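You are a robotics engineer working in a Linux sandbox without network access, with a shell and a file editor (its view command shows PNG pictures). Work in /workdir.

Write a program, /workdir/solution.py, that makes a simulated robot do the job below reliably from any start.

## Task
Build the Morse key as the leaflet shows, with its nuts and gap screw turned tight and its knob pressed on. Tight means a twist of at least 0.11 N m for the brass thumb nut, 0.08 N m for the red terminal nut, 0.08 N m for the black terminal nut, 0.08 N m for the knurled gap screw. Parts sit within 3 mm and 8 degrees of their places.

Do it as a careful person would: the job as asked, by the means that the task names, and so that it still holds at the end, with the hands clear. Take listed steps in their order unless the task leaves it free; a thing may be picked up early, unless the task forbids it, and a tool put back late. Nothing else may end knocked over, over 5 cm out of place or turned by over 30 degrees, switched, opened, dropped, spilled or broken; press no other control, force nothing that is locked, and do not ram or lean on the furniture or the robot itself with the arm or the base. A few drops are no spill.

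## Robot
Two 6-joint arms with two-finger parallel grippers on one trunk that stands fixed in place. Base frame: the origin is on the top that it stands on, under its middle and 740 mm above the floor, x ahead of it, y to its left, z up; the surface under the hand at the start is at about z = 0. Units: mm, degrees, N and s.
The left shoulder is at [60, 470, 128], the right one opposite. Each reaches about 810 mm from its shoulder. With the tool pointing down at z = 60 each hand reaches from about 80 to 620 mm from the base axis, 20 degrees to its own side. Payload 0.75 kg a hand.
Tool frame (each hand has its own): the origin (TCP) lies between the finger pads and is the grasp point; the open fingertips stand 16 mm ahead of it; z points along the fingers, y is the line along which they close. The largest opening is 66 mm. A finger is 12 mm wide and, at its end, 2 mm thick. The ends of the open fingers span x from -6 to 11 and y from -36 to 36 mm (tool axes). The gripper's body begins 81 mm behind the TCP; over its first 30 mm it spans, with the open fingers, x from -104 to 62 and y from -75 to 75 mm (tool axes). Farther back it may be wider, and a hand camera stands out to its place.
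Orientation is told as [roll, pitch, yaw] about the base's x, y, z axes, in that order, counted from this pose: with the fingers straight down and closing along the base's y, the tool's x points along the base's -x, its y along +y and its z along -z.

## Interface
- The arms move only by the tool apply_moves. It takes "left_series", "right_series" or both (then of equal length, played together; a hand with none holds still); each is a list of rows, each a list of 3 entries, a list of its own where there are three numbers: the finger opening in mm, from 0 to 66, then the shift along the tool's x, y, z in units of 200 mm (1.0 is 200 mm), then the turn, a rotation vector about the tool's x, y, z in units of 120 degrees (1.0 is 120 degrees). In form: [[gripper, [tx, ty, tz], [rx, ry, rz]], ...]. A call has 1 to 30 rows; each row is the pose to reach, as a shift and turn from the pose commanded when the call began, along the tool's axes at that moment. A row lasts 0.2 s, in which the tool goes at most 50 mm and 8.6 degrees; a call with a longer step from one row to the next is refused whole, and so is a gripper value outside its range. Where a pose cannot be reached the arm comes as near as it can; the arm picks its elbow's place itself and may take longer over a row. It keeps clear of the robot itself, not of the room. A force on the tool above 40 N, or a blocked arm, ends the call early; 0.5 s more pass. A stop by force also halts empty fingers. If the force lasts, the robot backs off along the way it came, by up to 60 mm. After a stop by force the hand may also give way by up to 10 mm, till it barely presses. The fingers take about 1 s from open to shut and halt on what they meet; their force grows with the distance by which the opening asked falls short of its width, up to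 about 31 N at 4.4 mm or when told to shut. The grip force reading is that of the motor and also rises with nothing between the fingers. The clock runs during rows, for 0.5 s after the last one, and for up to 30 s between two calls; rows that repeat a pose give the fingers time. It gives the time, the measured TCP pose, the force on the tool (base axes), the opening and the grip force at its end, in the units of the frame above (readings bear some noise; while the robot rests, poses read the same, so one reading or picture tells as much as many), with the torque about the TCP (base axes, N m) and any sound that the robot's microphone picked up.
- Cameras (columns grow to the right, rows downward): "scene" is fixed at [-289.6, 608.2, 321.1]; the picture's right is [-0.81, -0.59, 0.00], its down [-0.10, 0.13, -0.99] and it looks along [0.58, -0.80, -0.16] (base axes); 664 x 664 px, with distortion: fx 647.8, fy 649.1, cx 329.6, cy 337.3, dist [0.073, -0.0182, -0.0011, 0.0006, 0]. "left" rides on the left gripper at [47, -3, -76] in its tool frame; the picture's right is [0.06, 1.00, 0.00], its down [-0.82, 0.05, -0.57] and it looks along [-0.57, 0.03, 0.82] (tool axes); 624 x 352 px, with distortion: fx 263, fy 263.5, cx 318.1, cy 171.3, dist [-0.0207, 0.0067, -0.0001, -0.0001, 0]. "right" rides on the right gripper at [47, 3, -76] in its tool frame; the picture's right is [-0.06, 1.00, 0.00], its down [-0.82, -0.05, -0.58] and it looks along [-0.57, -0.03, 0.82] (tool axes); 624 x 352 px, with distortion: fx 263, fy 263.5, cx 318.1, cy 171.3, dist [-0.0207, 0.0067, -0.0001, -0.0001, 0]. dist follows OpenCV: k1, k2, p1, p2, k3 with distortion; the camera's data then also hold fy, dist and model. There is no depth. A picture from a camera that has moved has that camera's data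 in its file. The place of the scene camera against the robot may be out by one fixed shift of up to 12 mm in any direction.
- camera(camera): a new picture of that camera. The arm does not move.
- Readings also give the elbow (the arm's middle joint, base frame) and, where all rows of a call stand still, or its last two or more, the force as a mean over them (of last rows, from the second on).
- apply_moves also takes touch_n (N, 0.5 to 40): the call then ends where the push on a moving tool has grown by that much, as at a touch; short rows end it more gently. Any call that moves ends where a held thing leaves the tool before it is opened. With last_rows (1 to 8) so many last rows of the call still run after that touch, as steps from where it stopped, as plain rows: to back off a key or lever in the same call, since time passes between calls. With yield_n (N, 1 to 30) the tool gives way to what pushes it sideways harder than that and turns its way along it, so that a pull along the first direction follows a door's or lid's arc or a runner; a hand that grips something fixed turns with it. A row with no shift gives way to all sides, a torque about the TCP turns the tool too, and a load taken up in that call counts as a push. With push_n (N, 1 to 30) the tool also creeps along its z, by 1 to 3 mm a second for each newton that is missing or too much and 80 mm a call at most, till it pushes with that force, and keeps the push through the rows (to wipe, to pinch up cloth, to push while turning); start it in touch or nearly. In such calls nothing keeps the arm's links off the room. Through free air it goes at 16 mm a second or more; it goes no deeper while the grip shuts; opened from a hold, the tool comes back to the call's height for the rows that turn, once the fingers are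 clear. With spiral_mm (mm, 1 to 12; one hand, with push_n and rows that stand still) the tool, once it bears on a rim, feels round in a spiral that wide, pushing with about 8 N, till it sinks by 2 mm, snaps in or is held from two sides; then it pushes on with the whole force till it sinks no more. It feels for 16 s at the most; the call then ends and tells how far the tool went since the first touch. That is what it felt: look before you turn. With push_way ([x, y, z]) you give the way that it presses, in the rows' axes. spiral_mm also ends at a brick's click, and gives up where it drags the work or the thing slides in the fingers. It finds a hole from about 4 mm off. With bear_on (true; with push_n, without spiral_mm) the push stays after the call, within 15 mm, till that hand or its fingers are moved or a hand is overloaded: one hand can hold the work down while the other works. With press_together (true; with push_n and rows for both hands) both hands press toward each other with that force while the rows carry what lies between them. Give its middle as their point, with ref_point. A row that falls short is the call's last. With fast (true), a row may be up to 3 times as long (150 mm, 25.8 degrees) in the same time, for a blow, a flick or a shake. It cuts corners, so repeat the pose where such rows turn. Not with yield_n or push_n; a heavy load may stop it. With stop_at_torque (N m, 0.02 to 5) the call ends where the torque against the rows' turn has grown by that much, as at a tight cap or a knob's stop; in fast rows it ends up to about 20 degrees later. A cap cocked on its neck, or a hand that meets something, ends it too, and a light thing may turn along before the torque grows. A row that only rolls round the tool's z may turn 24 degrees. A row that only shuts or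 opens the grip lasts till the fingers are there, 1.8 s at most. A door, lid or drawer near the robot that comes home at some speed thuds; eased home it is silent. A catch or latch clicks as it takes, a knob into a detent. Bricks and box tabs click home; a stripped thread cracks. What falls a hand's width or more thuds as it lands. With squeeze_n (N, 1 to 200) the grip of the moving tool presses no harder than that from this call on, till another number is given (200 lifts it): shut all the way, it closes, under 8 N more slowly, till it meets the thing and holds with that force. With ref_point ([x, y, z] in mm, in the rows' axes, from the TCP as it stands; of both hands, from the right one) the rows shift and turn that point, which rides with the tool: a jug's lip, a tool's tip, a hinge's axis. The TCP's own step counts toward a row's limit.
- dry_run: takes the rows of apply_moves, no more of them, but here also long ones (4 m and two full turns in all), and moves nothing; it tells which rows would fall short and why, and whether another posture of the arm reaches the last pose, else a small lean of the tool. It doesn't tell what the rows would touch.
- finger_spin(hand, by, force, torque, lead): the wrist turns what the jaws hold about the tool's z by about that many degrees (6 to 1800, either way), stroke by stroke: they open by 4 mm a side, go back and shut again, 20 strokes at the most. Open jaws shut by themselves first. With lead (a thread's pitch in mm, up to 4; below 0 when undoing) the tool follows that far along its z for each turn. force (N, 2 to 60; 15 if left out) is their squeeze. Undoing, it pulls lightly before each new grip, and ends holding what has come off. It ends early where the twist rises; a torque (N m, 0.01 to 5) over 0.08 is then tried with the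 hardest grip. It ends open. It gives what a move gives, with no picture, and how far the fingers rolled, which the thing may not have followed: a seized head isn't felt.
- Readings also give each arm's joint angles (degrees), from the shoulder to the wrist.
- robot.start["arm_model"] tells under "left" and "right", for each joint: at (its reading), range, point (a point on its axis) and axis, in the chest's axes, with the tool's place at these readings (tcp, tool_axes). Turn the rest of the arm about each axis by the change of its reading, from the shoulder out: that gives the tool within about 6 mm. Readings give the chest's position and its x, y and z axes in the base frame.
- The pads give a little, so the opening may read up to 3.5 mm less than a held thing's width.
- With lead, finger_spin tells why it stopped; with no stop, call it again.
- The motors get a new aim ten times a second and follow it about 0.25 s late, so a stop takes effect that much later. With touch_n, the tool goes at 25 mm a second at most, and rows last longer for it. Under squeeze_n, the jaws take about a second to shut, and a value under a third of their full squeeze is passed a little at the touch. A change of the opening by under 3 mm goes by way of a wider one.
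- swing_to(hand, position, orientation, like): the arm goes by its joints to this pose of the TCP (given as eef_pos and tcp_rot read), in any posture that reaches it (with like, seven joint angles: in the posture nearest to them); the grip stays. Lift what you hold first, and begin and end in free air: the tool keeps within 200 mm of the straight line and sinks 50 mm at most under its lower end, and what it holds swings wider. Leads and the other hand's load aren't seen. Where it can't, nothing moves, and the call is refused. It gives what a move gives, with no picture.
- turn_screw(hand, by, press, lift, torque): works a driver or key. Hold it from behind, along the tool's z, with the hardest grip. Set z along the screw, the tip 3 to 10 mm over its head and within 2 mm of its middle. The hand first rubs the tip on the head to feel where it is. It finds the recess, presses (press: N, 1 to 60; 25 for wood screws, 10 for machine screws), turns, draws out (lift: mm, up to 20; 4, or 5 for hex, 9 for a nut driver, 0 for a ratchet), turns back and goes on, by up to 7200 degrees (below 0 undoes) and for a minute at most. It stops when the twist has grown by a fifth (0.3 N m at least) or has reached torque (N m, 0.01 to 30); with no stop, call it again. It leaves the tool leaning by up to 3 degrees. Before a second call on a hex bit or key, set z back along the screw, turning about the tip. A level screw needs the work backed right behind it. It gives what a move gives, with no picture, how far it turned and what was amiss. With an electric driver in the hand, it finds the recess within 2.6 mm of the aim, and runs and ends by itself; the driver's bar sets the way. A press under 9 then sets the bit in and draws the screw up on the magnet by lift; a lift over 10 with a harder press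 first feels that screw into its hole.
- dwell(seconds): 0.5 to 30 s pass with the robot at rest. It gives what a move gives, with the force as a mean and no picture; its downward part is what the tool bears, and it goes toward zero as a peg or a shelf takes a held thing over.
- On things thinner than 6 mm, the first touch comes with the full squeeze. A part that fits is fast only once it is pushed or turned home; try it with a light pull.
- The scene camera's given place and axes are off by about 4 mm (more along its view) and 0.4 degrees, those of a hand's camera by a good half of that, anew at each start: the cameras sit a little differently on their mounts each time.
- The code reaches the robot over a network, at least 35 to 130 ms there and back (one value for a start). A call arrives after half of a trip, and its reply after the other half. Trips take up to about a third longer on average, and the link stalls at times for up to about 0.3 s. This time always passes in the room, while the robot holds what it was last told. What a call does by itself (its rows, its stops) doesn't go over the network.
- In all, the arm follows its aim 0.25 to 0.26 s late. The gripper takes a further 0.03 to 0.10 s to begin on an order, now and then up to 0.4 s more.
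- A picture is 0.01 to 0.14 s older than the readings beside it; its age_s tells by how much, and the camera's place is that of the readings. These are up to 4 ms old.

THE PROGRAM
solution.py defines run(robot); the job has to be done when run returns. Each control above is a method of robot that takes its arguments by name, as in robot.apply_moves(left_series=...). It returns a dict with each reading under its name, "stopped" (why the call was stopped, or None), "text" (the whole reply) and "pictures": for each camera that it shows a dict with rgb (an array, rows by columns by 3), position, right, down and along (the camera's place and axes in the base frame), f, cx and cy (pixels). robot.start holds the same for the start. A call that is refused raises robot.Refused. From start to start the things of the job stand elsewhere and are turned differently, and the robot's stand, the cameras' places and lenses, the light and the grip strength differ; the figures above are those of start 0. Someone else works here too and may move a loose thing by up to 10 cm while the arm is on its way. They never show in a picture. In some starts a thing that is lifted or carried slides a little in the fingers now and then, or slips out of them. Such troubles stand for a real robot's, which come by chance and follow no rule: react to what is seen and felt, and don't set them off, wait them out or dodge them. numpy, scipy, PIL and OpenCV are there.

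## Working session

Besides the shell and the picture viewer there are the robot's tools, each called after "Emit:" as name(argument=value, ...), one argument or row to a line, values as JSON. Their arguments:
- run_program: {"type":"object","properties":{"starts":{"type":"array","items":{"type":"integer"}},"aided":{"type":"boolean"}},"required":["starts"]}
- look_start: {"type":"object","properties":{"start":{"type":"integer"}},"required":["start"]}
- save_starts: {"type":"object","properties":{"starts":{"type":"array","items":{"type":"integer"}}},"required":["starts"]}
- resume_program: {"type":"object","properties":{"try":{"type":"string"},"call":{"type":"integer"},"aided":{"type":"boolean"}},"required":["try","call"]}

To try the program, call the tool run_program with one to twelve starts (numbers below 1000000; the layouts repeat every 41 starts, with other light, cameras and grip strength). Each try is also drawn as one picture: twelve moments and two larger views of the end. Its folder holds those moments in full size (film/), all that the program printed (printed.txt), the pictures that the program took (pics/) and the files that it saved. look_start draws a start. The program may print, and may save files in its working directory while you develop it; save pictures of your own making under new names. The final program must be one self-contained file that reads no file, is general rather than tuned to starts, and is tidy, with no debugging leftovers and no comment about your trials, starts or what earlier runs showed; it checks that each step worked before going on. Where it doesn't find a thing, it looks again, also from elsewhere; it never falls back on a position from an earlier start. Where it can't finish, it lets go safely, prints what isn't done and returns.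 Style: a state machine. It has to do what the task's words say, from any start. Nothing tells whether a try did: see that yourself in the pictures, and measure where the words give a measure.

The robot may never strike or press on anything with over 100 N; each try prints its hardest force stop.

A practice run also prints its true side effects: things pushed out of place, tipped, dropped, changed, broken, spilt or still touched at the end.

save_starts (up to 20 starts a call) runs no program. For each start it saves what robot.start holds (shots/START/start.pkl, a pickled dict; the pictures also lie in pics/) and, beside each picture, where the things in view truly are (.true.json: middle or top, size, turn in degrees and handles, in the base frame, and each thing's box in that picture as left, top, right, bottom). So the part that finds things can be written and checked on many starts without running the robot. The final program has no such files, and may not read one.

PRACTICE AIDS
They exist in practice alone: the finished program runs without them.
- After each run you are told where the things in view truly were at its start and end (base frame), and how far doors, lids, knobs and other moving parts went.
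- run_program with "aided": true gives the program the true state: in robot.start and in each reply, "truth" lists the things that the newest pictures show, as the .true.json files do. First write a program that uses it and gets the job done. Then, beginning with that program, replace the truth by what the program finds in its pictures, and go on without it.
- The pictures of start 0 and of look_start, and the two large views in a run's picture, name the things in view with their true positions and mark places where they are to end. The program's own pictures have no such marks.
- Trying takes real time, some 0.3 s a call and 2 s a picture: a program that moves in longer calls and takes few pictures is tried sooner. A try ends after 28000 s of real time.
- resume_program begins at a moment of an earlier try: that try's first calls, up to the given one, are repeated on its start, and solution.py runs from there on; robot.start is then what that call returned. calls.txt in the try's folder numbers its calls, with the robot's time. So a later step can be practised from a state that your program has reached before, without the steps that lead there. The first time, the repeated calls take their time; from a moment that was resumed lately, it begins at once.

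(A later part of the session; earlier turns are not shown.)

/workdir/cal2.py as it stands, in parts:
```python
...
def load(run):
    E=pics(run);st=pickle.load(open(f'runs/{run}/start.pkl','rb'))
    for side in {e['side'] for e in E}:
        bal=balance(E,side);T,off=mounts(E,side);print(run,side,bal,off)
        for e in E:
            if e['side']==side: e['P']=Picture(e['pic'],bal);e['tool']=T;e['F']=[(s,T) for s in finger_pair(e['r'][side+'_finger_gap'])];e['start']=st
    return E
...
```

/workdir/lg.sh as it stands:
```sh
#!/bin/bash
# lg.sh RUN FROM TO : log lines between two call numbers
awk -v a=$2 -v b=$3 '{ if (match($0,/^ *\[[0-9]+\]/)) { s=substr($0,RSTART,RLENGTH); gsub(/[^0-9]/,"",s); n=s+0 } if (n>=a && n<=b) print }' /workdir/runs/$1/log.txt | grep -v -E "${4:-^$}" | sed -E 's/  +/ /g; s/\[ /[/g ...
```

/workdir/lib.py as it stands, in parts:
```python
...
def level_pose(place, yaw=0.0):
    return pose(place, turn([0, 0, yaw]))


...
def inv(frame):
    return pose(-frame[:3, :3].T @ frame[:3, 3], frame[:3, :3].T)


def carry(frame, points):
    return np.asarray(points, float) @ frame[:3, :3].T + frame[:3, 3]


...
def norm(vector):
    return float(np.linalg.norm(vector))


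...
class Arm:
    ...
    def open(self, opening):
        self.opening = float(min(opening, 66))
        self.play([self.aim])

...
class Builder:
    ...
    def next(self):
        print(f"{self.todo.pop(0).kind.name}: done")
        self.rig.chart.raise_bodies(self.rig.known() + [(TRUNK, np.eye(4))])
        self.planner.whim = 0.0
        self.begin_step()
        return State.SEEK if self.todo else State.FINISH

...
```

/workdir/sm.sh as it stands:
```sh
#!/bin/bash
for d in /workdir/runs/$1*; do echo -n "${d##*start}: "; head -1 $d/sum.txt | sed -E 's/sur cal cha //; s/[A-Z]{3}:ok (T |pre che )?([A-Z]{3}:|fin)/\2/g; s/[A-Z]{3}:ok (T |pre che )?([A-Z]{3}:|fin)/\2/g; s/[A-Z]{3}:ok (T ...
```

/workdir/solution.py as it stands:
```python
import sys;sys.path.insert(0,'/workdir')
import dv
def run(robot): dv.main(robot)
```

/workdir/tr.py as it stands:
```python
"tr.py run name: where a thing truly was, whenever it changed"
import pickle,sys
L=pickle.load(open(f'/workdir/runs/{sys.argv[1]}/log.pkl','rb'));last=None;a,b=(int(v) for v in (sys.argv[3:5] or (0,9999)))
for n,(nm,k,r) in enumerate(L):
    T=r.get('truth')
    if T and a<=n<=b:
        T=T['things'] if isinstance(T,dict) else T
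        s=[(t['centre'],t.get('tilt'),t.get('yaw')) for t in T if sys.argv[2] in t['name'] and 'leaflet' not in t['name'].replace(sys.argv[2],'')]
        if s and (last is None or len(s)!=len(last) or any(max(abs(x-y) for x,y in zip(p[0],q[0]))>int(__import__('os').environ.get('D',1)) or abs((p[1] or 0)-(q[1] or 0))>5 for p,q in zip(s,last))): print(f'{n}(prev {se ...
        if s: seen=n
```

Emit:
run_program(
  starts=[293,299,302,303,304,306,307,308,309,310],
  aided=true,
)

```text
start 293: the program ran to its end; ended at 1551 s after 1009 calls; force stops 0; side effects: none; picture: runs/042_start293/film.png
truly, at the start (base frame, mm): contact stud middle [434.0, 48.0, 16.0], turned 125.0 degrees; coil spring middle [263.0, -36.0, 16.0], turned 65.0 degrees; key lever middle [484.0, -64.0, 32.0], turned -90.0 degrees; bearing bridge middle [419.0, 126.0, 22.0], turned -90.0 degrees; finger disc middle [444.0, -239.0, 21.0], turned -90.0 degrees; brass thumb nut middle [258.0, -78.0, 16.0], turned 133.0 degrees; brass thumb nut middle [322.0, 91.0, 16.0], turned -153.0 degrees; knurled gap screw middle [254.0, -303.0, 25.0], turned 6.0 degrees; key knob middle [217.0, -255.0, 23.0], turned -150.0 degrees; red terminal nut middle [492.0, -210.0, 18.0], turned -67.0 degrees; black terminal nut middle [379.0, -369.0, 9.0], turned -179.0 degrees; key base middle [349.0, -60.0, 43.0], turned -90.0 degrees; green work board middle [374.0, -64.0, 14.0], turned -90.0 degrees; morse key leaflet middle [646.0, -75.0, 133.0], turned -90.0 degrees; green t-shirt middle [329.0, -518.0, 42.0]; orange t-shirt middle [278.0, 398.0, 51.0]
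truly, at the end (base frame, mm): key lever middle [350.0, -70.0, 58.0], turned -91.0 degrees; bearing bridge middle [350.0, -45.0, 60.0], turned -1.0 degrees; finger disc middle [348.0, -130.0, 57.0], turned 153.0 degrees; brass thumb nut middle [378.0, -45.0, 70.0], turned 130.0 degrees; brass thumb nut middle [322.0, -45.0, 70.0], turned 172.0 degrees; knurled gap screw middle [352.0, -9.0, 55.0], turned -27.0 degrees; key knob middle [349.0, -131.0, 73.0], turned -63.0 degrees; red terminal nut middle [319.0, 23.0, 46.0], turned -8.0 degrees; black terminal nut middle [383.0, 23.0, 46.0], turned -98.0 degrees; orange t-shirt middle [278.0, 398.0, 51.0]; green t-shirt middle [329.0, -518.0, 42.0]; folded blue t-shirt middle [582.0, 387.0, 29.0], turned -89.0 degrees; folded blue t-shirt middle [588.0, 394.0, 10.0], turned -91.0 degrees; key base middle [350.0, -61.0, 43.0], turned -90.0 degrees; green work board middle [375.0, -64.0, 14.0], turned -90.0 degrees; morse key leaflet middle [646.0, -75.0, 133.0], turned -90.0 degrees
left 0

start 299: the program ran to its end; ended at 1384 s after 960 calls; force stops 0; side effects: none; picture: runs/042_start299/film.png
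truly, at the start (base frame, mm): contact stud middle [237.0, 185.0, 16.0], turned 50.0 degrees; coil spring middle [486.0, 33.0, 16.0], turned -98.0 degrees; key lever middle [484.0, -64.0, 32.0], turned -90.0 degrees; bearing bridge middle [419.0, 126.0, 22.0], turned -90.0 degrees; finger disc middle [444.0, -239.0, 21.0], turned -90.0 degrees; brass thumb nut middle [424.0, 206.0, 16.0], turned -9.0 degrees; brass thumb nut middle [197.0, 202.0, 7.0], turned -145.0 degrees; knurled gap screw middle [208.0, -344.0, 16.0], turned -6.0 degrees; key knob middle [446.0, -326.0, 23.0], turned 20.0 degrees; red terminal nut middle [175.0, 1.0, 9.0], turned -126.0 degrees; black terminal nut middle [420.0, -187.0, 18.0], turned 161.0 degrees; key base middle [349.0, -60.0, 43.0], turned -90.0 degrees; green work board middle [374.0, -64.0, 14.0], turned -90.0 degrees; morse key leaflet middle [665.0, -24.0, 133.0], turned -90.0 degrees; orange t-shirt middle [278.0, 398.0, 51.0]; green t-shirt middle [329.0, -518.0, 42.0]
truly, at the end (base frame, mm): contact stud middle [350.0, -116.0, 38.0], turned 5.0 degrees; key lever middle [350.0, -69.0, 58.0], turned -90.0 degrees; bearing bridge middle [351.0, -44.0, 60.0], turned 0.0 degrees; finger disc middle [350.0, -130.0, 57.0], turned 111.0 degrees; brass thumb nut middle [322.0, -44.0, 70.0], turned -85.0 degrees; brass thumb nut middle [378.0, -44.0, 70.0], turned 111.0 degrees; knurled gap screw middle [350.0, -8.0, 55.0], turned -95.0 degrees; key knob middle [350.0, -130.0, 73.0], turned 110.0 degrees; red terminal nut middle [318.0, 24.0, 46.0], turned 38.0 degrees; black terminal nut middle [382.0, 24.0, 46.0], turned 177.0 degrees; orange t-shirt middle [278.0, 398.0, 51.0]; green t-shirt middle [329.0, -518.0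, 42.0]; folded blue t-shirt middle [588.0, 394.0, 10.0], turned -91.0 degrees; key base middle [350.0, -60.0, 43.0], turned -90.0 degrees; green work board middle [375.0, -64.0, 14.0], turned -90.0 degrees
left 0

start 302: the program ran to its end; ended at 1393 s after 939 calls; force stops 0; side effects: none; picture: runs/042_start302/film.png
truly, at the start (base frame, mm): contact stud middle [268.0, -8.0, 16.0], turned -15.0 degrees; coil spring middle [194.0, -31.0, 7.0], turned -8.0 degrees; key lever middle [484.0, -64.0, 32.0], turned -90.0 degrees; bearing bridge middle [419.0, 126.0, 22.0], turned -90.0 degrees; finger disc middle [444.0, -239.0, 21.0], turned -90.0 degrees; brass thumb nut middle [284.0, 246.0, 7.0], turned 172.0 degrees; knurled gap screw middle [170.0, -84.0, 16.0], turned 67.0 degrees; key knob middle [255.0, -110.0, 23.0], turned 163.0 degrees; red terminal nut middle [199.0, -302.0, 9.0], turned -144.0 degrees; black terminal nut middle [513.0, -268.0, 18.0], turned -137.0 degrees; key base middle [349.0, -60.0, 43.0], turned -90.0 degrees; green work board middle [374.0, -64.0, 14.0], turned -90.0 degrees; green t-shirt middle [329.0, -518.0, 42.0]; orange t-shirt middle [278.0, 398.0, 51.0]; morse key leaflet middle [661.0, -128.0, 133.0], turned -90.0 degrees; folded blue t-shirt middle [582.0, 387.0, 29.0], turned -89.0 degrees
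truly, at the end (base frame, mm): contact stud middle [350.0, -116.0, 38.0], turned 165.0 degrees; coil spring middle [350.0, -84.0, 38.0], turned -84.0 degrees; key lever middle [350.0, -70.0, 58.0], turned -91.0 degrees; bearing bridge middle [350.0, -44.0, 60.0], turned 0.0 degrees; finger disc middle [348.0, -130.0, 57.0], turned 164.0 degrees; brass thumb nut middle [322.0, -45.0, 70.0], turned 5.0 degrees; brass thumb nut middle [378.0, -45.0, 70.0], turned 29.0 degrees; knurled gap screw middle [351.0, -9.0, 55.0], turned -125.0 degrees; key knob middle [348.0, -131.0, 73.0], turned -111.0 degrees; red terminal nut middle [318.0, 23.0, 46.0], turned 138.0 degrees; black terminal nut middle [382.0, 23.0, 46.0], turned -63.0 degrees; orange t-shirt middle [278.0, 398.0, 51.0]; green t-shirt middle [329.0, -518.0, 42.0]; key base middle [350.0, -61.0, 43.0], turned -90.0 degrees; green work board middle [375.0, -64.0, 14.0], turned -90.0 degrees; morse key leaflet middle [661.0, -128.0, 133.0], turned -90.0 degrees
left 0

start 303: the program ran to its end; ended at 1433 s after 1005 calls; force stops 0; side effects: none; picture: runs/042_start303/film.png
truly, at the start (base frame, mm): contact stud middle [179.0, -206.0, 7.0], turned 60.0 degrees; coil spring middle [198.0, 159.0, 7.0], turned 85.0 degrees; key lever middle [484.0, -64.0, 32.0], turned -90.0 degrees; bearing bridge middle [419.0, 126.0, 22.0], turned -90.0 degrees; finger disc middle [444.0, -239.0, 21.0], turned -90.0 degrees; brass thumb nut middle [432.0, -85.0, 16.0], turned -80.0 degrees; brass thumb nut middle [247.0, -179.0, 16.0], turned -162.0 degrees; knurled gap screw middle [260.0, -126.0, 25.0], turned 53.0 degrees; key knob middle [352.0, -344.0, 23.0], turned 105.0 degrees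; red terminal nut middle [256.0, -14.0, 18.0], turned 126.0 degrees; black terminal nut middle [59.0, -139.0, 9.0], turned 176.0 degrees; orange t-shirt middle [278.0, 398.0, 51.0]; folded blue t-shirt middle [583.0, 387.0, 29.0], turned -89.0 degrees; folded blue t-shirt middle [588.0, 393.0, 10.0], turned -91.0 degrees; grey caddy middle [319.0, 688.0, 21.0], turned -90.0 degrees; green t-shirt middle [328.0, -518.0, 42.0]
truly, at the end (base frame, mm): contact stud middle [349.0, -115.0, 38.0], turned 45.0 degrees; coil spring middle [349.0, -83.0, 38.0], turned 9.0 degrees; key lever middle [349.0, -68.0, 58.0], turned -90.0 degrees; bearing bridge middle [350.0, -42.0, 60.0], turned 0.0 degrees; finger disc middle [349.0, -128.0, 57.0], turned 165.0 degrees; brass thumb nut middle [321.0, -43.0, 70.0], turned 34.0 degrees; brass thumb nut middle [377.0, -43.0, 70.0], turned 22.0 degrees; knurled gap screw middle [350.0, -7.0, 55.0], turned -46.0 degrees; key knob middle [349.0, -129.0, 73.0], turned -167.0 degrees; red terminal nut middle [317.0, 25.0, 46.0], turned -133.0 degrees; black terminal nut middle [381.0, 25.0, 46.0], turned 114.0 degrees; orange t-shirt middle [278.0, 398.0, 51.0]; green t-shirt middle [328.0, -518.0, 42.0]; folded blue t-shirt middle [583.0, 387.0, 29.0], turned -89.0 degrees; folded blue t-shirt middle [588.0, 393.0, 10.0], turned -91.0 degrees; key base middle [349.0, -59.0, 43.0], turned -90.0 degrees
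left 0

start 304: the program ran to its end; ended at 1485 s after 999 calls; force stops 0; side effects: none; picture: runs/042_start304/film.png
truly, at the start (base frame, mm): contact stud middle [227.0, 77.0, 16.0], turned 144.0 degrees; coil spring middle [359.0, 204.0, 16.0], turned 104.0 degrees; key lever middle [484.0, -64.0, 32.0], turned -90.0 degrees; bearing bridge middle [419.0, 126.0, 22.0], turned -90.0 degrees; finger disc middle [444.0, -239.0, 21.0], turned -90.0 degrees; brass thumb nut middle [259.0, -47.0, 16.0], turned 146.0 degrees; brass thumb nut middle [161.0, -24.0, 7.0], turned 137.0 degrees; knurled gap screw middle [322.0, -243.0, 25.0], turned -22.0 degrees; key knob middle [175.0, -152.0, 14.0], turned -42.0 degrees; red terminal nut middle [508.0, -239.0, 18.0], turned -159.0 degrees; black terminal nut middle [257.0, -334.0, 18.0], turned 104.0 degrees; key base middle [349.0, -60.0, 43.0], turned -90.0 degrees; green work board middle [374.0, -64.0, 14.0], turned -90.0 degrees; green t-shirt middle [328.0, -518.0, 42.0]; morse key leaflet middle [665.0, -84.0, 133.0], turned -90.0 degrees; orange t-shirt middle [278.0, 398.0, 51.0]
truly, at the end (base frame, mm): contact stud middle [350.0, -116.0, 38.0], turned -34.0 degrees; coil spring middle [350.0, -84.0, 38.0], turned 82.0 degrees; key lever middle [350.0, -69.0, 58.0], turned -90.0 degrees; bearing bridge middle [350.0, -43.0, 60.0], turned 0.0 degrees; finger disc middle [350.0, -130.0, 57.0], turned 162.0 degrees; brass thumb nut middle [322.0, -44.0, 70.0], turned -84.0 degrees; brass thumb nut middle [378.0, -44.0, 70.0], turned -104.0 degrees; knurled gap screw middle [350.0, -8.0, 55.0], turned -138.0 degrees; key knob middle [349.0, -130.0, 73.0], turned 49.0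 degrees; red terminal nut middle [317.0, 24.0, 46.0], turned -83.0 degrees; black terminal nut middle [381.0, 24.0, 46.0], turned 8.0 degrees; orange t-shirt middle [278.0, 398.0, 51.0]; green t-shirt middle [328.0, -518.0, 42.0]; folded blue t-shirt middle [583.0, 387.0, 29.0], turned -89.0 degrees; folded blue t-shirt middle [588.0, 393.0, 10.0], turned -91.0 degrees; key base middle [350.0, -60.0, 43.0], turned -90.0 degrees
left 0

start 306: the program ran to its end; ended at 1325 s after 882 calls; force stops 0; side effects: none; picture: runs/042_start306/film.png
truly, at the start (base frame, mm): contact stud middle [468.0, 35.0, 16.0], turned 163.0 degrees; coil spring middle [197.0, 91.0, 7.0], turned -16.0 degrees; key lever middle [484.0, -64.0, 32.0], turned -90.0 degrees; bearing bridge middle [419.0, 126.0, 22.0], turned -90.0 degrees; finger disc middle [444.0, -239.0, 21.0], turned -90.0 degrees; brass thumb nut middle [476.0, -191.0, 16.0], turned 176.0 degrees; brass thumb nut middle [351.0, 197.0, 16.0], turned 82.0 degrees; knurled gap screw middle [182.0, -239.0, 16.0], turned 10.0 degrees; key knob middle [137.0, -24.0, 14.0], turned -62.0 degrees; red terminal nut middle [226.0, 13.0, 18.0], turned 126.0 degrees; black terminal nut middle [265.0, -150.0, 18.0], turned -105.0 degrees; key base middle [349.0, -60.0, 43.0], turned -90.0 degrees; green work board middle [374.0, -64.0, 14.0], turned -90.0 degrees; orange t-shirt middle [278.0, 398.0, 51.0]; morse key leaflet middle [659.0, -64.0, 133.0], turned -90.0 degrees; green t-shirt middle [329.0, -518.0, 42.0]
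truly, at the end (base frame, mm): contact stud middle [349.0, -116.0, 38.0], turned 4.0 degrees; coil spring middle [349.0, -83.0, 38.0], turned -116.0 degrees; key lever middle [350.0, -68.0, 58.0], turned -90.0 degrees; bearing bridge middle [350.0, -44.0, 60.0], turned 0.0 degrees; finger disc middle [349.0, -129.0, 57.0], turned 165.0 degrees; brass thumb nut middle [321.0, -44.0, 70.0], turned -113.0 degrees; brass thumb nut middle [377.0, -44.0, 70.0], turned -179.0 degrees; knurled gap screw middle [350.0, -7.0, 55.0], turned 43.0 degrees; key knob middle [350.0, -129.0, 73.0], turned 148.0 degrees; red terminal nut middle [318.0, 24.0, 46.0], turned -54.0 degrees; black terminal nut middle [382.0, 24.0, 46.0], turned 140.0 degrees; orange t-shirt middle [278.0, 398.0, 51.0]; green t-shirt middle [329.0, -518.0, 42.0]; folded blue t-shirt middle [582.0, 387.0, 29.0], turned -89.0 degrees; key base middle [349.0, -60.0, 43.0], turned -90.0 degrees; green work board middle [374.0, -64.0, 14.0], turned -90.0 degrees
left 0

start 307: the program ran to its end; ended at 1516 s after 1029 calls; force stops 0; side effects: none; picture: runs/042_start307/film.png
truly, at the start (base frame, mm): contact stud middle [233.0, 27.0, 16.0], turned -164.0 degrees; coil spring middle [490.0, 92.0, 16.0], turned -19.0 degrees; key lever middle [484.0, -64.0, 32.0], turned -90.0 degrees; bearing bridge middle [419.0, 126.0, 22.0], turned -90.0 degrees; finger disc middle [444.0, -239.0, 21.0], turned -90.0 degrees; brass thumb nut middle [320.0, 163.0, 16.0], turned -74.0 degrees; brass thumb nut middle [109.0, 184.0, 7.0], turned 93.0 degrees; knurled gap screw middle [227.0, -142.0, 25.0], turned 109.0 degrees; key knob middle [168.0, -75.0, 14.0], turned 93.0 degrees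; red terminal nut middle [387.0, -237.0, 18.0], turned -166.0 degrees; black terminal nut middle [215.0, -223.0, 18.0], turned 112.0 degrees; key base middle [349.0, -60.0, 43.0], turned -90.0 degrees; green work board middle [374.0, -64.0, 14.0], turned -90.0 degrees; morse key leaflet middle [653.0, -36.0, 133.0], turned -92.0 degrees; green t-shirt middle [328.0, -518.0, 42.0]; orange t-shirt middle [278.0, 398.0, 51.0]
truly, at the end (base frame, mm): coil spring middle [349.0, -85.0, 38.0], turned -22.0 degrees; key lever middle [349.0, -69.0, 58.0], turned -90.0 degrees; bearing bridge middle [350.0, -45.0, 60.0], turned 1.0 degrees; finger disc middle [349.0, -131.0, 57.0], turned 160.0 degrees; brass thumb nut middle [321.0, -45.0, 70.0], turned -1.0 degrees; brass thumb nut middle [377.0, -45.0, 70.0], turned 28.0 degrees; knurled gap screw middle [349.0, -8.0, 55.0], turned 67.0 degrees; key knob middle [349.0, -131.0, 73.0], turned -179.0 degrees; red terminal nut middle [317.0, 23.0, 46.0], turned -155.0 degrees; black terminal nut middle [381.0, 23.0, 46.0], turned 21.0 degrees; orange t-shirt middle [278.0, 398.0, 51.0]; green t-shirt middle [328.0, -518.0, 42.0]; folded blue t-shirt middle [583.0, 387.0, 29.0], turned -89.0 degrees; folded blue t-shirt middle [588.0, 393.0, 10.0], turned -91.0 degrees; key base middle [349.0, -61.0, 43.0], turned -90.0 degrees; green work board middle [374.0, -64.0, 14.0], turned -90.0 degrees
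left 0

start 308: the program ran to its end; ended at 1366 s after 905 calls; force stops 0; side effects: none; picture: runs/042_start308/film.png
truly, at the start (base frame, mm): contact stud middle [232.0, 181.0, 16.0], turned 103.0 degrees; coil spring middle [369.0, 150.0, 16.0], turned 152.0 degrees; key lever middle [484.0, -64.0, 32.0], turned -90.0 degrees; bearing bridge middle [419.0, 126.0, 22.0], turned -90.0 degrees; finger disc middle [444.0, -239.0, 21.0], turned -90.0 degrees; brass thumb nut middle [283.0, -202.0, 16.0], turned -167.0 degrees; brass thumb nut middle [476.0, 38.0, 16.0], turned 40.0 degrees; knurled gap screw middle [276.0, -69.0, 25.0], turned 118.0 degrees; key knob middle [412.0, -346.0, 23.0], turned -171.0 degrees; red terminal nut middle [198.0, -89.0, 9.0], turned 1.0 degrees; black terminal nut middle [391.0, -193.0, 18.0], turned -143.0 degrees; key base middle [349.0, -60.0, 43.0], turned -90.0 degrees; green work board middle [374.0, -64.0, 14.0], turned -90.0 degrees; orange t-shirt middle [278.0, 398.0, 51.0]; green t-shirt middle [329.0, -518.0, 42.0]; morse key leaflet middle [661.0, -89.0, 133.0], turned -90.0 degrees
truly, at the end (base frame, mm): key lever middle [349.0, -69.0, 58.0], turned -91.0 degrees; bearing bridge middle [349.0, -43.0, 60.0], turned 0.0 degrees; finger disc middle [348.0, -130.0, 57.0], turned 164.0 degrees; brass thumb nut middle [321.0, -44.0, 70.0], turned 154.0 degrees; brass thumb nut middle [377.0, -44.0, 70.0], turned 22.0 degrees; knurled gap screw middle [350.0, -8.0, 55.0], turned 177.0 degrees; key knob middle [348.0, -130.0, 73.0], turned -82.0 degrees; red terminal nut middle [317.0, 24.0, 46.0], turned 105.0 degrees; black terminal nut middle [381.0, 24.0, 46.0], turned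 -173.0 degrees; orange t-shirt middle [278.0, 398.0, 51.0]; green t-shirt middle [329.0, -518.0, 42.0]; folded blue t-shirt middle [582.0, 387.0, 29.0], turned -89.0 degrees; folded blue t-shirt middle [588.0, 394.0, 10.0], turned -91.0 degrees; key base middle [349.0, -60.0, 43.0], turned -90.0 degrees; green work board middle [375.0, -64.0, 14.0], turned -90.0 degrees; morse key leaflet middle [661.0, -89.0, 133.0], turned -90.0 degrees
left 0

start 309: the program ran to its end; ended at 2192 s after 1320 calls; force stops 0; side effects: none; picture: runs/042_start309/film.png
truly, at the start (base frame, mm): coil spring middle [220.0, -29.0, 16.0], turned 32.0 degrees; key lever middle [484.0, -64.0, 32.0], turned -90.0 degrees; bearing bridge middle [419.0, 126.0, 22.0], turned -90.0 degrees; finger disc middle [444.0, -239.0, 21.0], turned -90.0 degrees; brass thumb nut middle [476.0, 119.0, 16.0], turned -133.0 degrees; brass thumb nut middle [248.0, 77.0, 16.0], turned 27.0 degrees; knurled gap screw middle [539.0, -69.0, 16.0], turned -178.0 degrees; key knob middle [229.0, -350.0, 23.0], turned -109.0 degrees; red terminal nut middle [302.0, -371.0, 9.0], turned 89.0 degrees; black terminal nut middle [482.0, -193.0, 18.0], turned 56.0 degrees; key base middle [349.0, -60.0, 43.0], turned -90.0 degrees; green work board middle [374.0, -64.0, 14.0], turned -90.0 degrees; green t-shirt middle [328.0, -518.0, 42.0]; morse key leaflet middle [663.0, -17.0, 133.0], turned -89.0 degrees; orange t-shirt middle [278.0, 398.0, 51.0]
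truly, at the end (base frame, mm): key lever middle [349.0, -69.0, 58.0], turned -91.0 degrees; bearing bridge middle [349.0, -45.0, 60.0], turned 0.0 degrees; finger disc middle [348.0, -130.0, 57.0], turned 161.0 degrees; brass thumb nut middle [322.0, -44.0, 70.0], turned -166.0 degrees; brass thumb nut middle [378.0, -44.0, 70.0], turned -57.0 degrees; knurled gap screw middle [351.0, -8.0, 55.0], turned 138.0 degrees; key knob middle [348.0, -130.0, 73.0], turned -25.0 degrees; red terminal nut middle [318.0, 24.0, 46.0], turned -51.0 degrees; black terminal nut middle [382.0, 24.0, 46.0], turned 86.0 degrees; orange t-shirt middle [278.0, 398.0, 51.0]; green t-shirt middle [329.0, -518.0, 42.0]; folded blue t-shirt middle [583.0, 387.0, 29.0], turned -89.0 degrees; folded blue t-shirt middle [588.0, 393.0, 10.0], turned -91.0 degrees; key base middle [350.0, -60.0, 43.0], turned -90.0 degrees; green work board middle [375.0, -64.0, 14.0], turned -90.0 degrees
left 0

start 310: the program ran to its end; ended at 1389 s after 986 calls; force stops 0; side effects: none; picture: runs/042_start310/film.png
truly, at the start (base frame, mm): contact stud middle [355.0, 63.0, 16.0], turned 7.0 degrees; coil spring middle [336.0, 99.0, 16.0], turned -68.0 degrees; key lever middle [484.0, -64.0, 32.0], turned -90.0 degrees; bearing bridge middle [419.0, 126.0, 22.0], turned -90.0 degrees; finger disc middle [444.0, -239.0, 21.0], turned -90.0 degrees; brass thumb nut middle [202.0, -110.0, 9.0], turned -93.0 degrees; brass thumb nut middle [275.0, 26.0, 16.0], turned 114.0 degrees; knurled gap screw middle [180.0, -51.0, 16.0], turned -134.0 degrees; key knob middle [428.0, -325.0, 23.0], turned -113.0 degrees; red terminal nut middle [242.0, -189.0, 18.0], turned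 61.0 degrees; black terminal nut middle [488.0, -244.0, 18.0], turned 94.0 degrees; key base middle [349.0, -60.0, 43.0], turned -90.0 degrees; green work board middle [374.0, -64.0, 14.0], turned -90.0 degrees; green t-shirt middle [329.0, -518.0, 42.0]; morse key leaflet middle [659.0, -44.0, 133.0], turned -87.0 degrees; orange t-shirt middle [278.0, 398.0, 51.0]
truly, at the end (base frame, mm): contact stud middle [350.0, -115.0, 38.0], turned 4.0 degrees; coil spring middle [350.0, -83.0, 38.0], turned -37.0 degrees; key lever middle [349.0, -68.0, 58.0], turned -91.0 degrees; bearing bridge middle [350.0, -43.0, 60.0], turned 0.0 degrees; finger disc middle [348.0, -129.0, 57.0], turned 162.0 degrees; brass thumb nut middle [377.0, -43.0, 70.0], turned -18.0 degrees; brass thumb nut middle [321.0, -43.0, 70.0], turned -124.0 degrees; knurled gap screw middle [350.0, -7.0, 55.0], turned -109.0 degrees; key knob middle [348.0, -129.0, 73.0], turned -31.0 degrees; red terminal nut middle [317.0, 25.0, 46.0], turned -31.0 degrees; black terminal nut middle [381.0, 25.0, 46.0], turned 120.0 degrees; orange t-shirt middle [278.0, 398.0, 51.0]; green t-shirt middle [329.0, -518.0, 42.0]; folded blue t-shirt middle [582.0, 387.0, 29.0], turned -89.0 degrees; key base middle [349.0, -59.0, 43.0], turned -90.0 degrees; green work board middle [375.0, -64.0, 14.0], turned -90.0 degrees
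left 0
```

```bash
cd /workdir; W=600 ./sm.sh 042
```

```text
293: ok CON:see gra ins ins set see gra gra gra ins che BLA:see gra set see gra set ok T fin  t=1551 cpu=92 left 0
  117:it didn't go in|136:it didn't go in
299: ok CON:see gra set ok BLA:ok T fin  t=1384 cpu=80 left 0
302: ok BRA:see gra ins ins che T fin  t=1393 cpu=77 left 0
  372:it didn't go in
303: ok BRA:see gra ok T BLA:see sur cha see sur cha see ok T fin  t=1433 cpu=87 left 0
  317:it is gone|744:NP
304: ok CON:see gra gra ins che BRA:see gra see see sur cha see gra set see gra set ok T fin  t=1485 cpu=92 left 0
  337:it is gone|340:NP|342:NP
306: ok CON:see gra set ok BLA:ok T fin  t=1325 cpu=83 left 0
307: ok BRA:see see sur cha see gra set see gra set ok T T RED:see gra see ok T fin  t=1516 cpu=98 left 0
  331:NP|333:NP|536:NBF|903:it is gone|906:NP
308: ok CON:see gra set ok BLA:ok T fin  t=1366 cpu=80 left 0
309: ok CON:see gra ok BRA:ok T T GAP:see gra gra see gra gra see gra gra see see sur cha see gra see see gra gra gra see see see see gra gra gra gra see see see sur cha see see gra gra gra gra see see sur cha see see gra rec see see gra gra gra see see gra gra gra gra see see see sur cha see gra gra gra gra gra gra see gra gra gra gra gra gra see ok T fin  t=2192 cpu=255 left 0
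  88:it is gone|385:NBF|458:it is gone|468:it is gone|486:the fingers didn't close on it|490:NP|538:the fingers didn't close on it|562:the fingers didn't close on it|566:NP|591:the fingers didn't close on it|595:NP|597:NP|629:NP|658:the fingers didn't close on it|662:NP|695:NP|713:out of reach|737:the fingers didn't close on it|768:the fingers didn't close on it|771:NP|773:NP|828:it is gone|868:the fingers didn't close on it
310: ok CON:see gra ins ins che BRA:see gra set ok T fin  t=1389 cpu=82 left 0
  117:it didn't go in
```

```bash
cd /workdir; cat > en.py <<'E'
"en.py PAT: last true pose of each part against its place in the base's frame"
import pickle,sys,glob,numpy as np
from lib import *
PL={'spring':[(24,0,38)],'stud':[(56,0,38)],'key lever':[(10,0,58)],'bridge':[(-16,0,60)],'thumb':[(-16,28,70),(-16,-28,70)],'gap screw':[(-52,0,55)],'disc':[(71,0,57)],'key knob':[(71,0,73)],'black term':[(-84,32,46)],'red term':[(-84,-32,46)]}
for d in sorted(glob.glob(f'/workdir/runs/{sys.argv[1]}*')):
    L=pickle.load(open(d+'/log.pkl','rb'));last={};base=None
    for nm,k,r in L:
        T=r.get('truth');T=(T['things'] if isinstance(T,dict) else T) or []
        base=next((t for t in T if t['name']=='key base'),base)
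        for key in PL:
            ts=[t for t in T if key in t['name']]
            if len(ts)==len(PL[key]) and base:
                M=inv(level_pose((*base['centre'][:2],0),base['yaw']));last[key]=[(min(norm(carry(M,t['centre'])-p) for p in PL[key]),t['tilt']) for t in ts]
    print(d.split('/')[-1],' '.join(f"{k.split()[-1][:3]} {max(a for a,b in v):.1f}/{max(b for a,b in v)}" for k,v in last.items()))
E
python3 en.py 042; W=150 N=70 ./lg.sh 042_start309 440 566 'base q|lever q|stud s'; python3 tr.py 042_start309 'gap screw' 0 900 | cut -c1-80 | head -30
```

```text
042_start293 spr 1.4/0 stu 0.0/0 lev 1.0/0 bri 0.0/0 thu 0.0/0 scr 2.0/0 dis 2.8/0 kno 1.4/0 ter 1.0/0 ter 1.0/0
042_start299 spr 0.0/0 stu 0.0/0 lev 1.0/0 bri 1.0/0 thu 0.0/0 scr 0.0/0 dis 1.0/0 kno 1.0/0 ter 0.0/0 ter 0.0/0
042_start302 spr 1.0/0 stu 1.0/0 lev 1.0/0 bri 1.0/0 scr 1.0/0 dis 2.8/0 kno 2.2/0 ter 0.0/0 ter 0.0/0 thu 0.0/0
042_start303 spr 0.0/0 stu 0.0/0 lev 1.0/0 bri 1.4/0 thu 0.0/0 scr 1.0/0 dis 2.0/0 kno 1.0/0 ter 0.0/0 ter 0.0/0
042_start304 spr 0.0/0 stu 0.0/0 lev 1.0/0 bri 1.0/0 thu 0.0/0 scr 0.0/0 dis 1.0/0 kno 1.4/0 ter 1.0/0 ter 1.0/0
042_start306 spr 1.0/0 stu 0.0/0 lev 2.2/0 bri 1.0/0 thu 0.0/0 scr 1.4/0 dis 2.0/0 kno 2.2/0 ter 1.0/0 ter 1.0/0
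042_start307 spr 0.0/0 stu 1.0/0 lev 2.0/0 bri 1.0/0 thu 0.0/0 scr 1.0/0 dis 1.0/0 kno 1.0/0 ter 0.0/0 ter 0.0/0
042_start308 spr 1.0/0 stu 1.0/0 lev 1.0/0 bri 1.0/0 thu 0.0/0 scr 1.0/0 dis 1.4/0 kno 1.4/0 ter 0.0/0 ter 0.0/0
042_start309 spr 0.0/0 lev 1.4/0 bri 1.4/0 thu 0.0/0 scr 1.0/0 dis 2.2/0 kno 2.2/0 ter 0.0/0 ter 0.0/0 stu 0.0/0
042_start310 spr 1.0/0 stu 1.0/0 lev 1.0/0 bri 1.0/0 thu 0.0/0 scr 1.0/0 dis 1.4/0 kno 1.4/0 ter 0.0/0 ter 0.0/0
 [440] settle x2 miss [0.5 0.5 -0.7] P-4 lead -5 tilt 0.8 r55
 [442] settle x2 miss [0.1 -0.2 0.6] P-1 lead -5 tilt 0.9 r55
 [443] shut gap 17.7
 [445] roll 0.15 stop True at -24 gap 17.7 Tz -0.05 tips [-16.3 28.1 58.8]
[448] t=660 brass thumb nut: CHECK
 [449] seen s13 q0.31 c [380.3 -42.1 69.6] tilt 0 key [-16.3 27.9 53.8] true [377, -44, 70] z0 63.0 tilt 0 yaw -57.0
 [449] seen s15 q0.33 c [380.3 -41.5 68.3] tilt 3 key [-17. 27.7 52.5] true [377, -44, 70] z0 63.0 tilt 0 yaw -57.0
[449] t=660 brass thumb nut: NEXT
brass thumb nut: done
[449] t=660 gap screw: SEEK
 [451] identify gap screw s3 c [322.4 -368.9 7.1] tilt 73 head 94 true [539, -69, 16] z0 0.0 tilt 0 yaw -178.0
 [451] identify gap screw s4 c [285. -354.3 7.2] tilt 73 head -25 true [539, -69, 16] z0 0.0 tilt 0 yaw -178.0
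[451] t=664 gap screw: GRASP
 plan right yaw -38 lean 33 grip 42 open 34 cost 11.4 joints [16. 19. 116. 11. 79. 45.] 0.7s
 [453] seen s1 q0.07 c [285.3 -354.5 7. ] tilt 73 true [539, -69, 16] z0 0.0 tilt 0 yaw -178.0
 [455] seen s-3 q0.05 c [285.7 -354.6 7. ] tilt 73 true [539, -69, 16] z0 0.0 tilt 0 yaw -178.0
 RECONSIDERED tilt 73 -> 89 head 89 s9
[456] t=678 gap screw: GRASP
 plan right yaw 89 lean 41 grip 48 open 34 cost 4.5 joints [47. 19. 120. -29. 79. -26.] 0.5s
 [458] seen s-4 q0.03 c [296.8 -367.9 14.1] tilt 89 true [539, -69, 16] z0 0.0 tilt 0 yaw -178.0
gap screw: it is gone
[459] t=687 gap screw: SEEK
 [461] identify gap screw s2 c [315. -354. 6.9] tilt 73 head -27 true [539, -69, 16] z0 0.0 tilt 0 yaw -178.0
 [461] identify gap screw s5 c [286.4 -353.7 7.1] tilt 73 head -29 true [539, -69, 16] z0 0.0 tilt 0 yaw -178.0
[461] t=690 gap screw: GRASP
 plan right yaw -42 lean 33 grip 42 open 34 cost 11.6 joints [14. 19. 116. 12. 79. 46.] 0.7s
 [463] seen s-1 q0.06 c [286.2 -353.8 7.4] tilt 73 true [539, -69, 16] z0 0.0 tilt 0 yaw -178.0
 [465] seen s0 q0.06 c [286.6 -354. 7.3] tilt 73 true [539, -69, 16] z0 0.0 tilt 0 yaw -178.0
 RECONSIDERED tilt 73 -> 89 head 90 s8
[466] t=703 gap screw: GRASP
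 plan right yaw 90 lean 41 grip 48 open 34 cost 4.5 joints [47. 19. 120. -29. 78. -27.] 0.4s
 [468] seen s-4 q0.03 c [296.9 -367.7 14.3] tilt 89 true [539, -69, 16] z0 0.0 tilt 0 yaw -178.0
gap screw: it is gone
[469] t=712 gap screw: SEEK
 [471] identify gap screw s1 c [317. -369.5 8.5] tilt 90 head 62 true [539, -69, 16] z0 0.0 tilt 0 yaw -178.0
 [471] identify gap screw s4 c [285.2 -354.3 7. ] tilt 73 head -26 true [539, -69, 16] z0 0.0 tilt 0 yaw -178.0
[471] t=716 gap screw: GRASP
 plan right yaw -39 lean 33 grip 42 open 34 cost 11.8 joints [16. 19. 116. 11. 79. 45.] 0.5s
 [473] seen s1 q0.07 c [285.5 -354.5 6.9] tilt 73 true [539, -69, 16] z0 0.0 tilt 0 yaw -178.0
 [475] seen s-3 q0.05 c [285.9 -354.7 6.9] tilt 73 true [539, -69, 16] z0 0.0 tilt 0 yaw -178.0
 RECONSIDERED tilt 73 -> 89 head 90 s9
[476] t=728 gap screw: GRASP
 plan right yaw 90 lean 41 grip 48 open 34 cost 4.5 joints [47. 19. 120. -29. 79. -26.] 0.5s
 [478] seen s-3 q0.04 c [296.9 -367.8 14.1] tilt 89 true [539, -69, 16] z0 0.0 tilt 0 yaw -178.0
 [480] seen s-2 q0.05 c [296.7 -368.1 14.1] tilt 90 true [539, -69, 16] z0 0.0 tilt 0 yaw -178.0
 [483] settle x3 miss [-0.2 0.1 -0.6] P1 lead 0 tilt 0.1 r120
 [484] settle x1 miss [0.1 -0. -0.9] P-0 lead -0 tilt 0.1 r120
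 [485] shut gap 0.0
gap screw: the fingers didn't close on it
[487] t=748 gap screw: SEEK
[487] t=748 gap screw: SEEK
 [490] identify gap screw s-8 c [55.6 140.7 7. ] tilt 73 head 62 true [539, -69, 16] z0 0.0 tilt 0 yaw -178.0
gap screw: not at the place where it was seen
[490] t=756 gap screw: SURVEY
[520] t=785 gap screw: CHART
 sightings {'gap screw': [(0.36, 222, -32), (0.32, 220, -118)], 'finger di': [(0.9, 452, -238), (0.04, 234, -354)], 'knob': [(0.78, 234, -354), (0.18,
[520] t=785 gap screw: SEEK
 [523] identify gap screw s1 c [222.9 -32.2 16.2] tilt 73 head 91 true [539, -69, 16] z0 0.0 tilt 0 yaw -178.0
 [523] identify gap screw s3 c [222.8 -65.3 17.6] tilt 90 head 89 true [539, -69, 16] z0 0.0 tilt 0 yaw -178.0
 [523] identify gap screw s-2 c [225.7 -32.3 16.3] tilt 73 head 88 true [539, -69, 16] z0 0.0 tilt 0 yaw -178.0
[523] t=796 gap screw: GRASP
 plan left yaw 89 lean 42 grip 48 open 34 cost 2.5 joints [-67. 27. 104. -60. 19. -103.] 0.3s
 [526] seen s14 q0.14 c [222.2 -65.7 18.2] tilt 90 true [539, -69, 16] z0 0.0 tilt 0 yaw -178.0
 [528] seen s13 q0.12 c [221.8 -65.8 18.2] tilt 90 true [539, -69, 16] z0 0.0 tilt 0 yaw -178.0
 [532] settle x4 miss [0.8 0.3 -0.5] P-0 lead 5 tilt 1.2 l105
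 [536] settle x4 miss [-0.9 -0. -0.6] P-0 lead 5 tilt 1.3 l105
 [537] shut gap 0.0
gap screw: the fingers didn't close on it
[539] t=825 gap screw: SEEK
[539] t=825 gap screw: SEEK
0(prev 0) [([539, -69, 16], 0, -178)]
883(prev 882) [([540, -67, 74], 0, -178)]
884(prev 883) [([347, -8, 89], 1, 137)]
886(prev 885) [([347, -7, 83], 1, 137)]
887(prev 886) [([347, -7, 79], 1, 137)]
889(prev 888) [([348, -7, 77], 1, 137)]
891(prev 890) [([349, -6, 75], 1, 137)]
892(prev 891) [([349, -6, 72], 1, 137)]
893(prev 892) [([349, -7, 70], 1, 137)]
897(prev 896) [([349, -7, 68], 1, 137)]
898(prev 897) [([349, -7, 64], 1, 137)]
899(prev 898) [([349, -7, 62], 2, 137)]
900(prev 899) [([349, -7, 59], 1, 139)]
```

```bash
cd /workdir; ls | head -80; wc -l src/* | head -30; cat build.py | head -60
```

```text
__pycache__
a1.py
a2.py
a3.py
a4.py
base1.pkl
base2.pkl
build.py
cal1.py
cal2.py
cal3.py
cal_parts.py
cases.py
ck.py
collect1.py
cov.py
cs.py
dev.py
devrun.py
dv.py
e.py
ed.py
en.py
exp.py
gh.py
hs.py
id.pkl
jd.py
jl.py
keep
kin.pkl
kin.py
lg.sh
lib.py
mf.py
o.sh
off.py
ov.py
pal.pkl
pal.py
parts.pkl
pc.py
pics
plot.py
ps.py
rep.py
runs
sh.py
shots
slips.py
sm.sh
solution.py
src
start0
stirs.py
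t.py
t1.py
t10.py
t11.py
t12.py
t13.py
t14.py
t15.py
t16.py
t17.py
t18.py
t19.py
t2.py
t20.py
t21.py
t22.py
t23.py
t24.py
t3.py
t4.py
t5.py
t6.py
t7.py
t8.py
    11 src/00_head.py
    96 src/10_geom.py
    74 src/20_shapes.py
    55 src/25_models.py
    72 src/27_kinds.py
    24 src/28_palette.py
   179 src/30_sight.py
   114 src/35_fit.py
   162 src/37_chart.py
   189 src/38_rest.py
   166 src/40_chain.py
   204 src/45_arm.py
   172 src/50_plan.py
   175 src/60_rig.py
   538 src/70_machine.py
  2231 total
import glob,sys
def text(upto='99'): return ''.join(open(f).read() for f in sorted(glob.glob('/workdir/src/*.py')) if f.split('/')[-1][:2]<=upto)
if __name__=='__main__':
    open('/workdir/lib.py','w').write(text())
    if 'final' in sys.argv: open('/workdir/solution.py','w').write(text())
```

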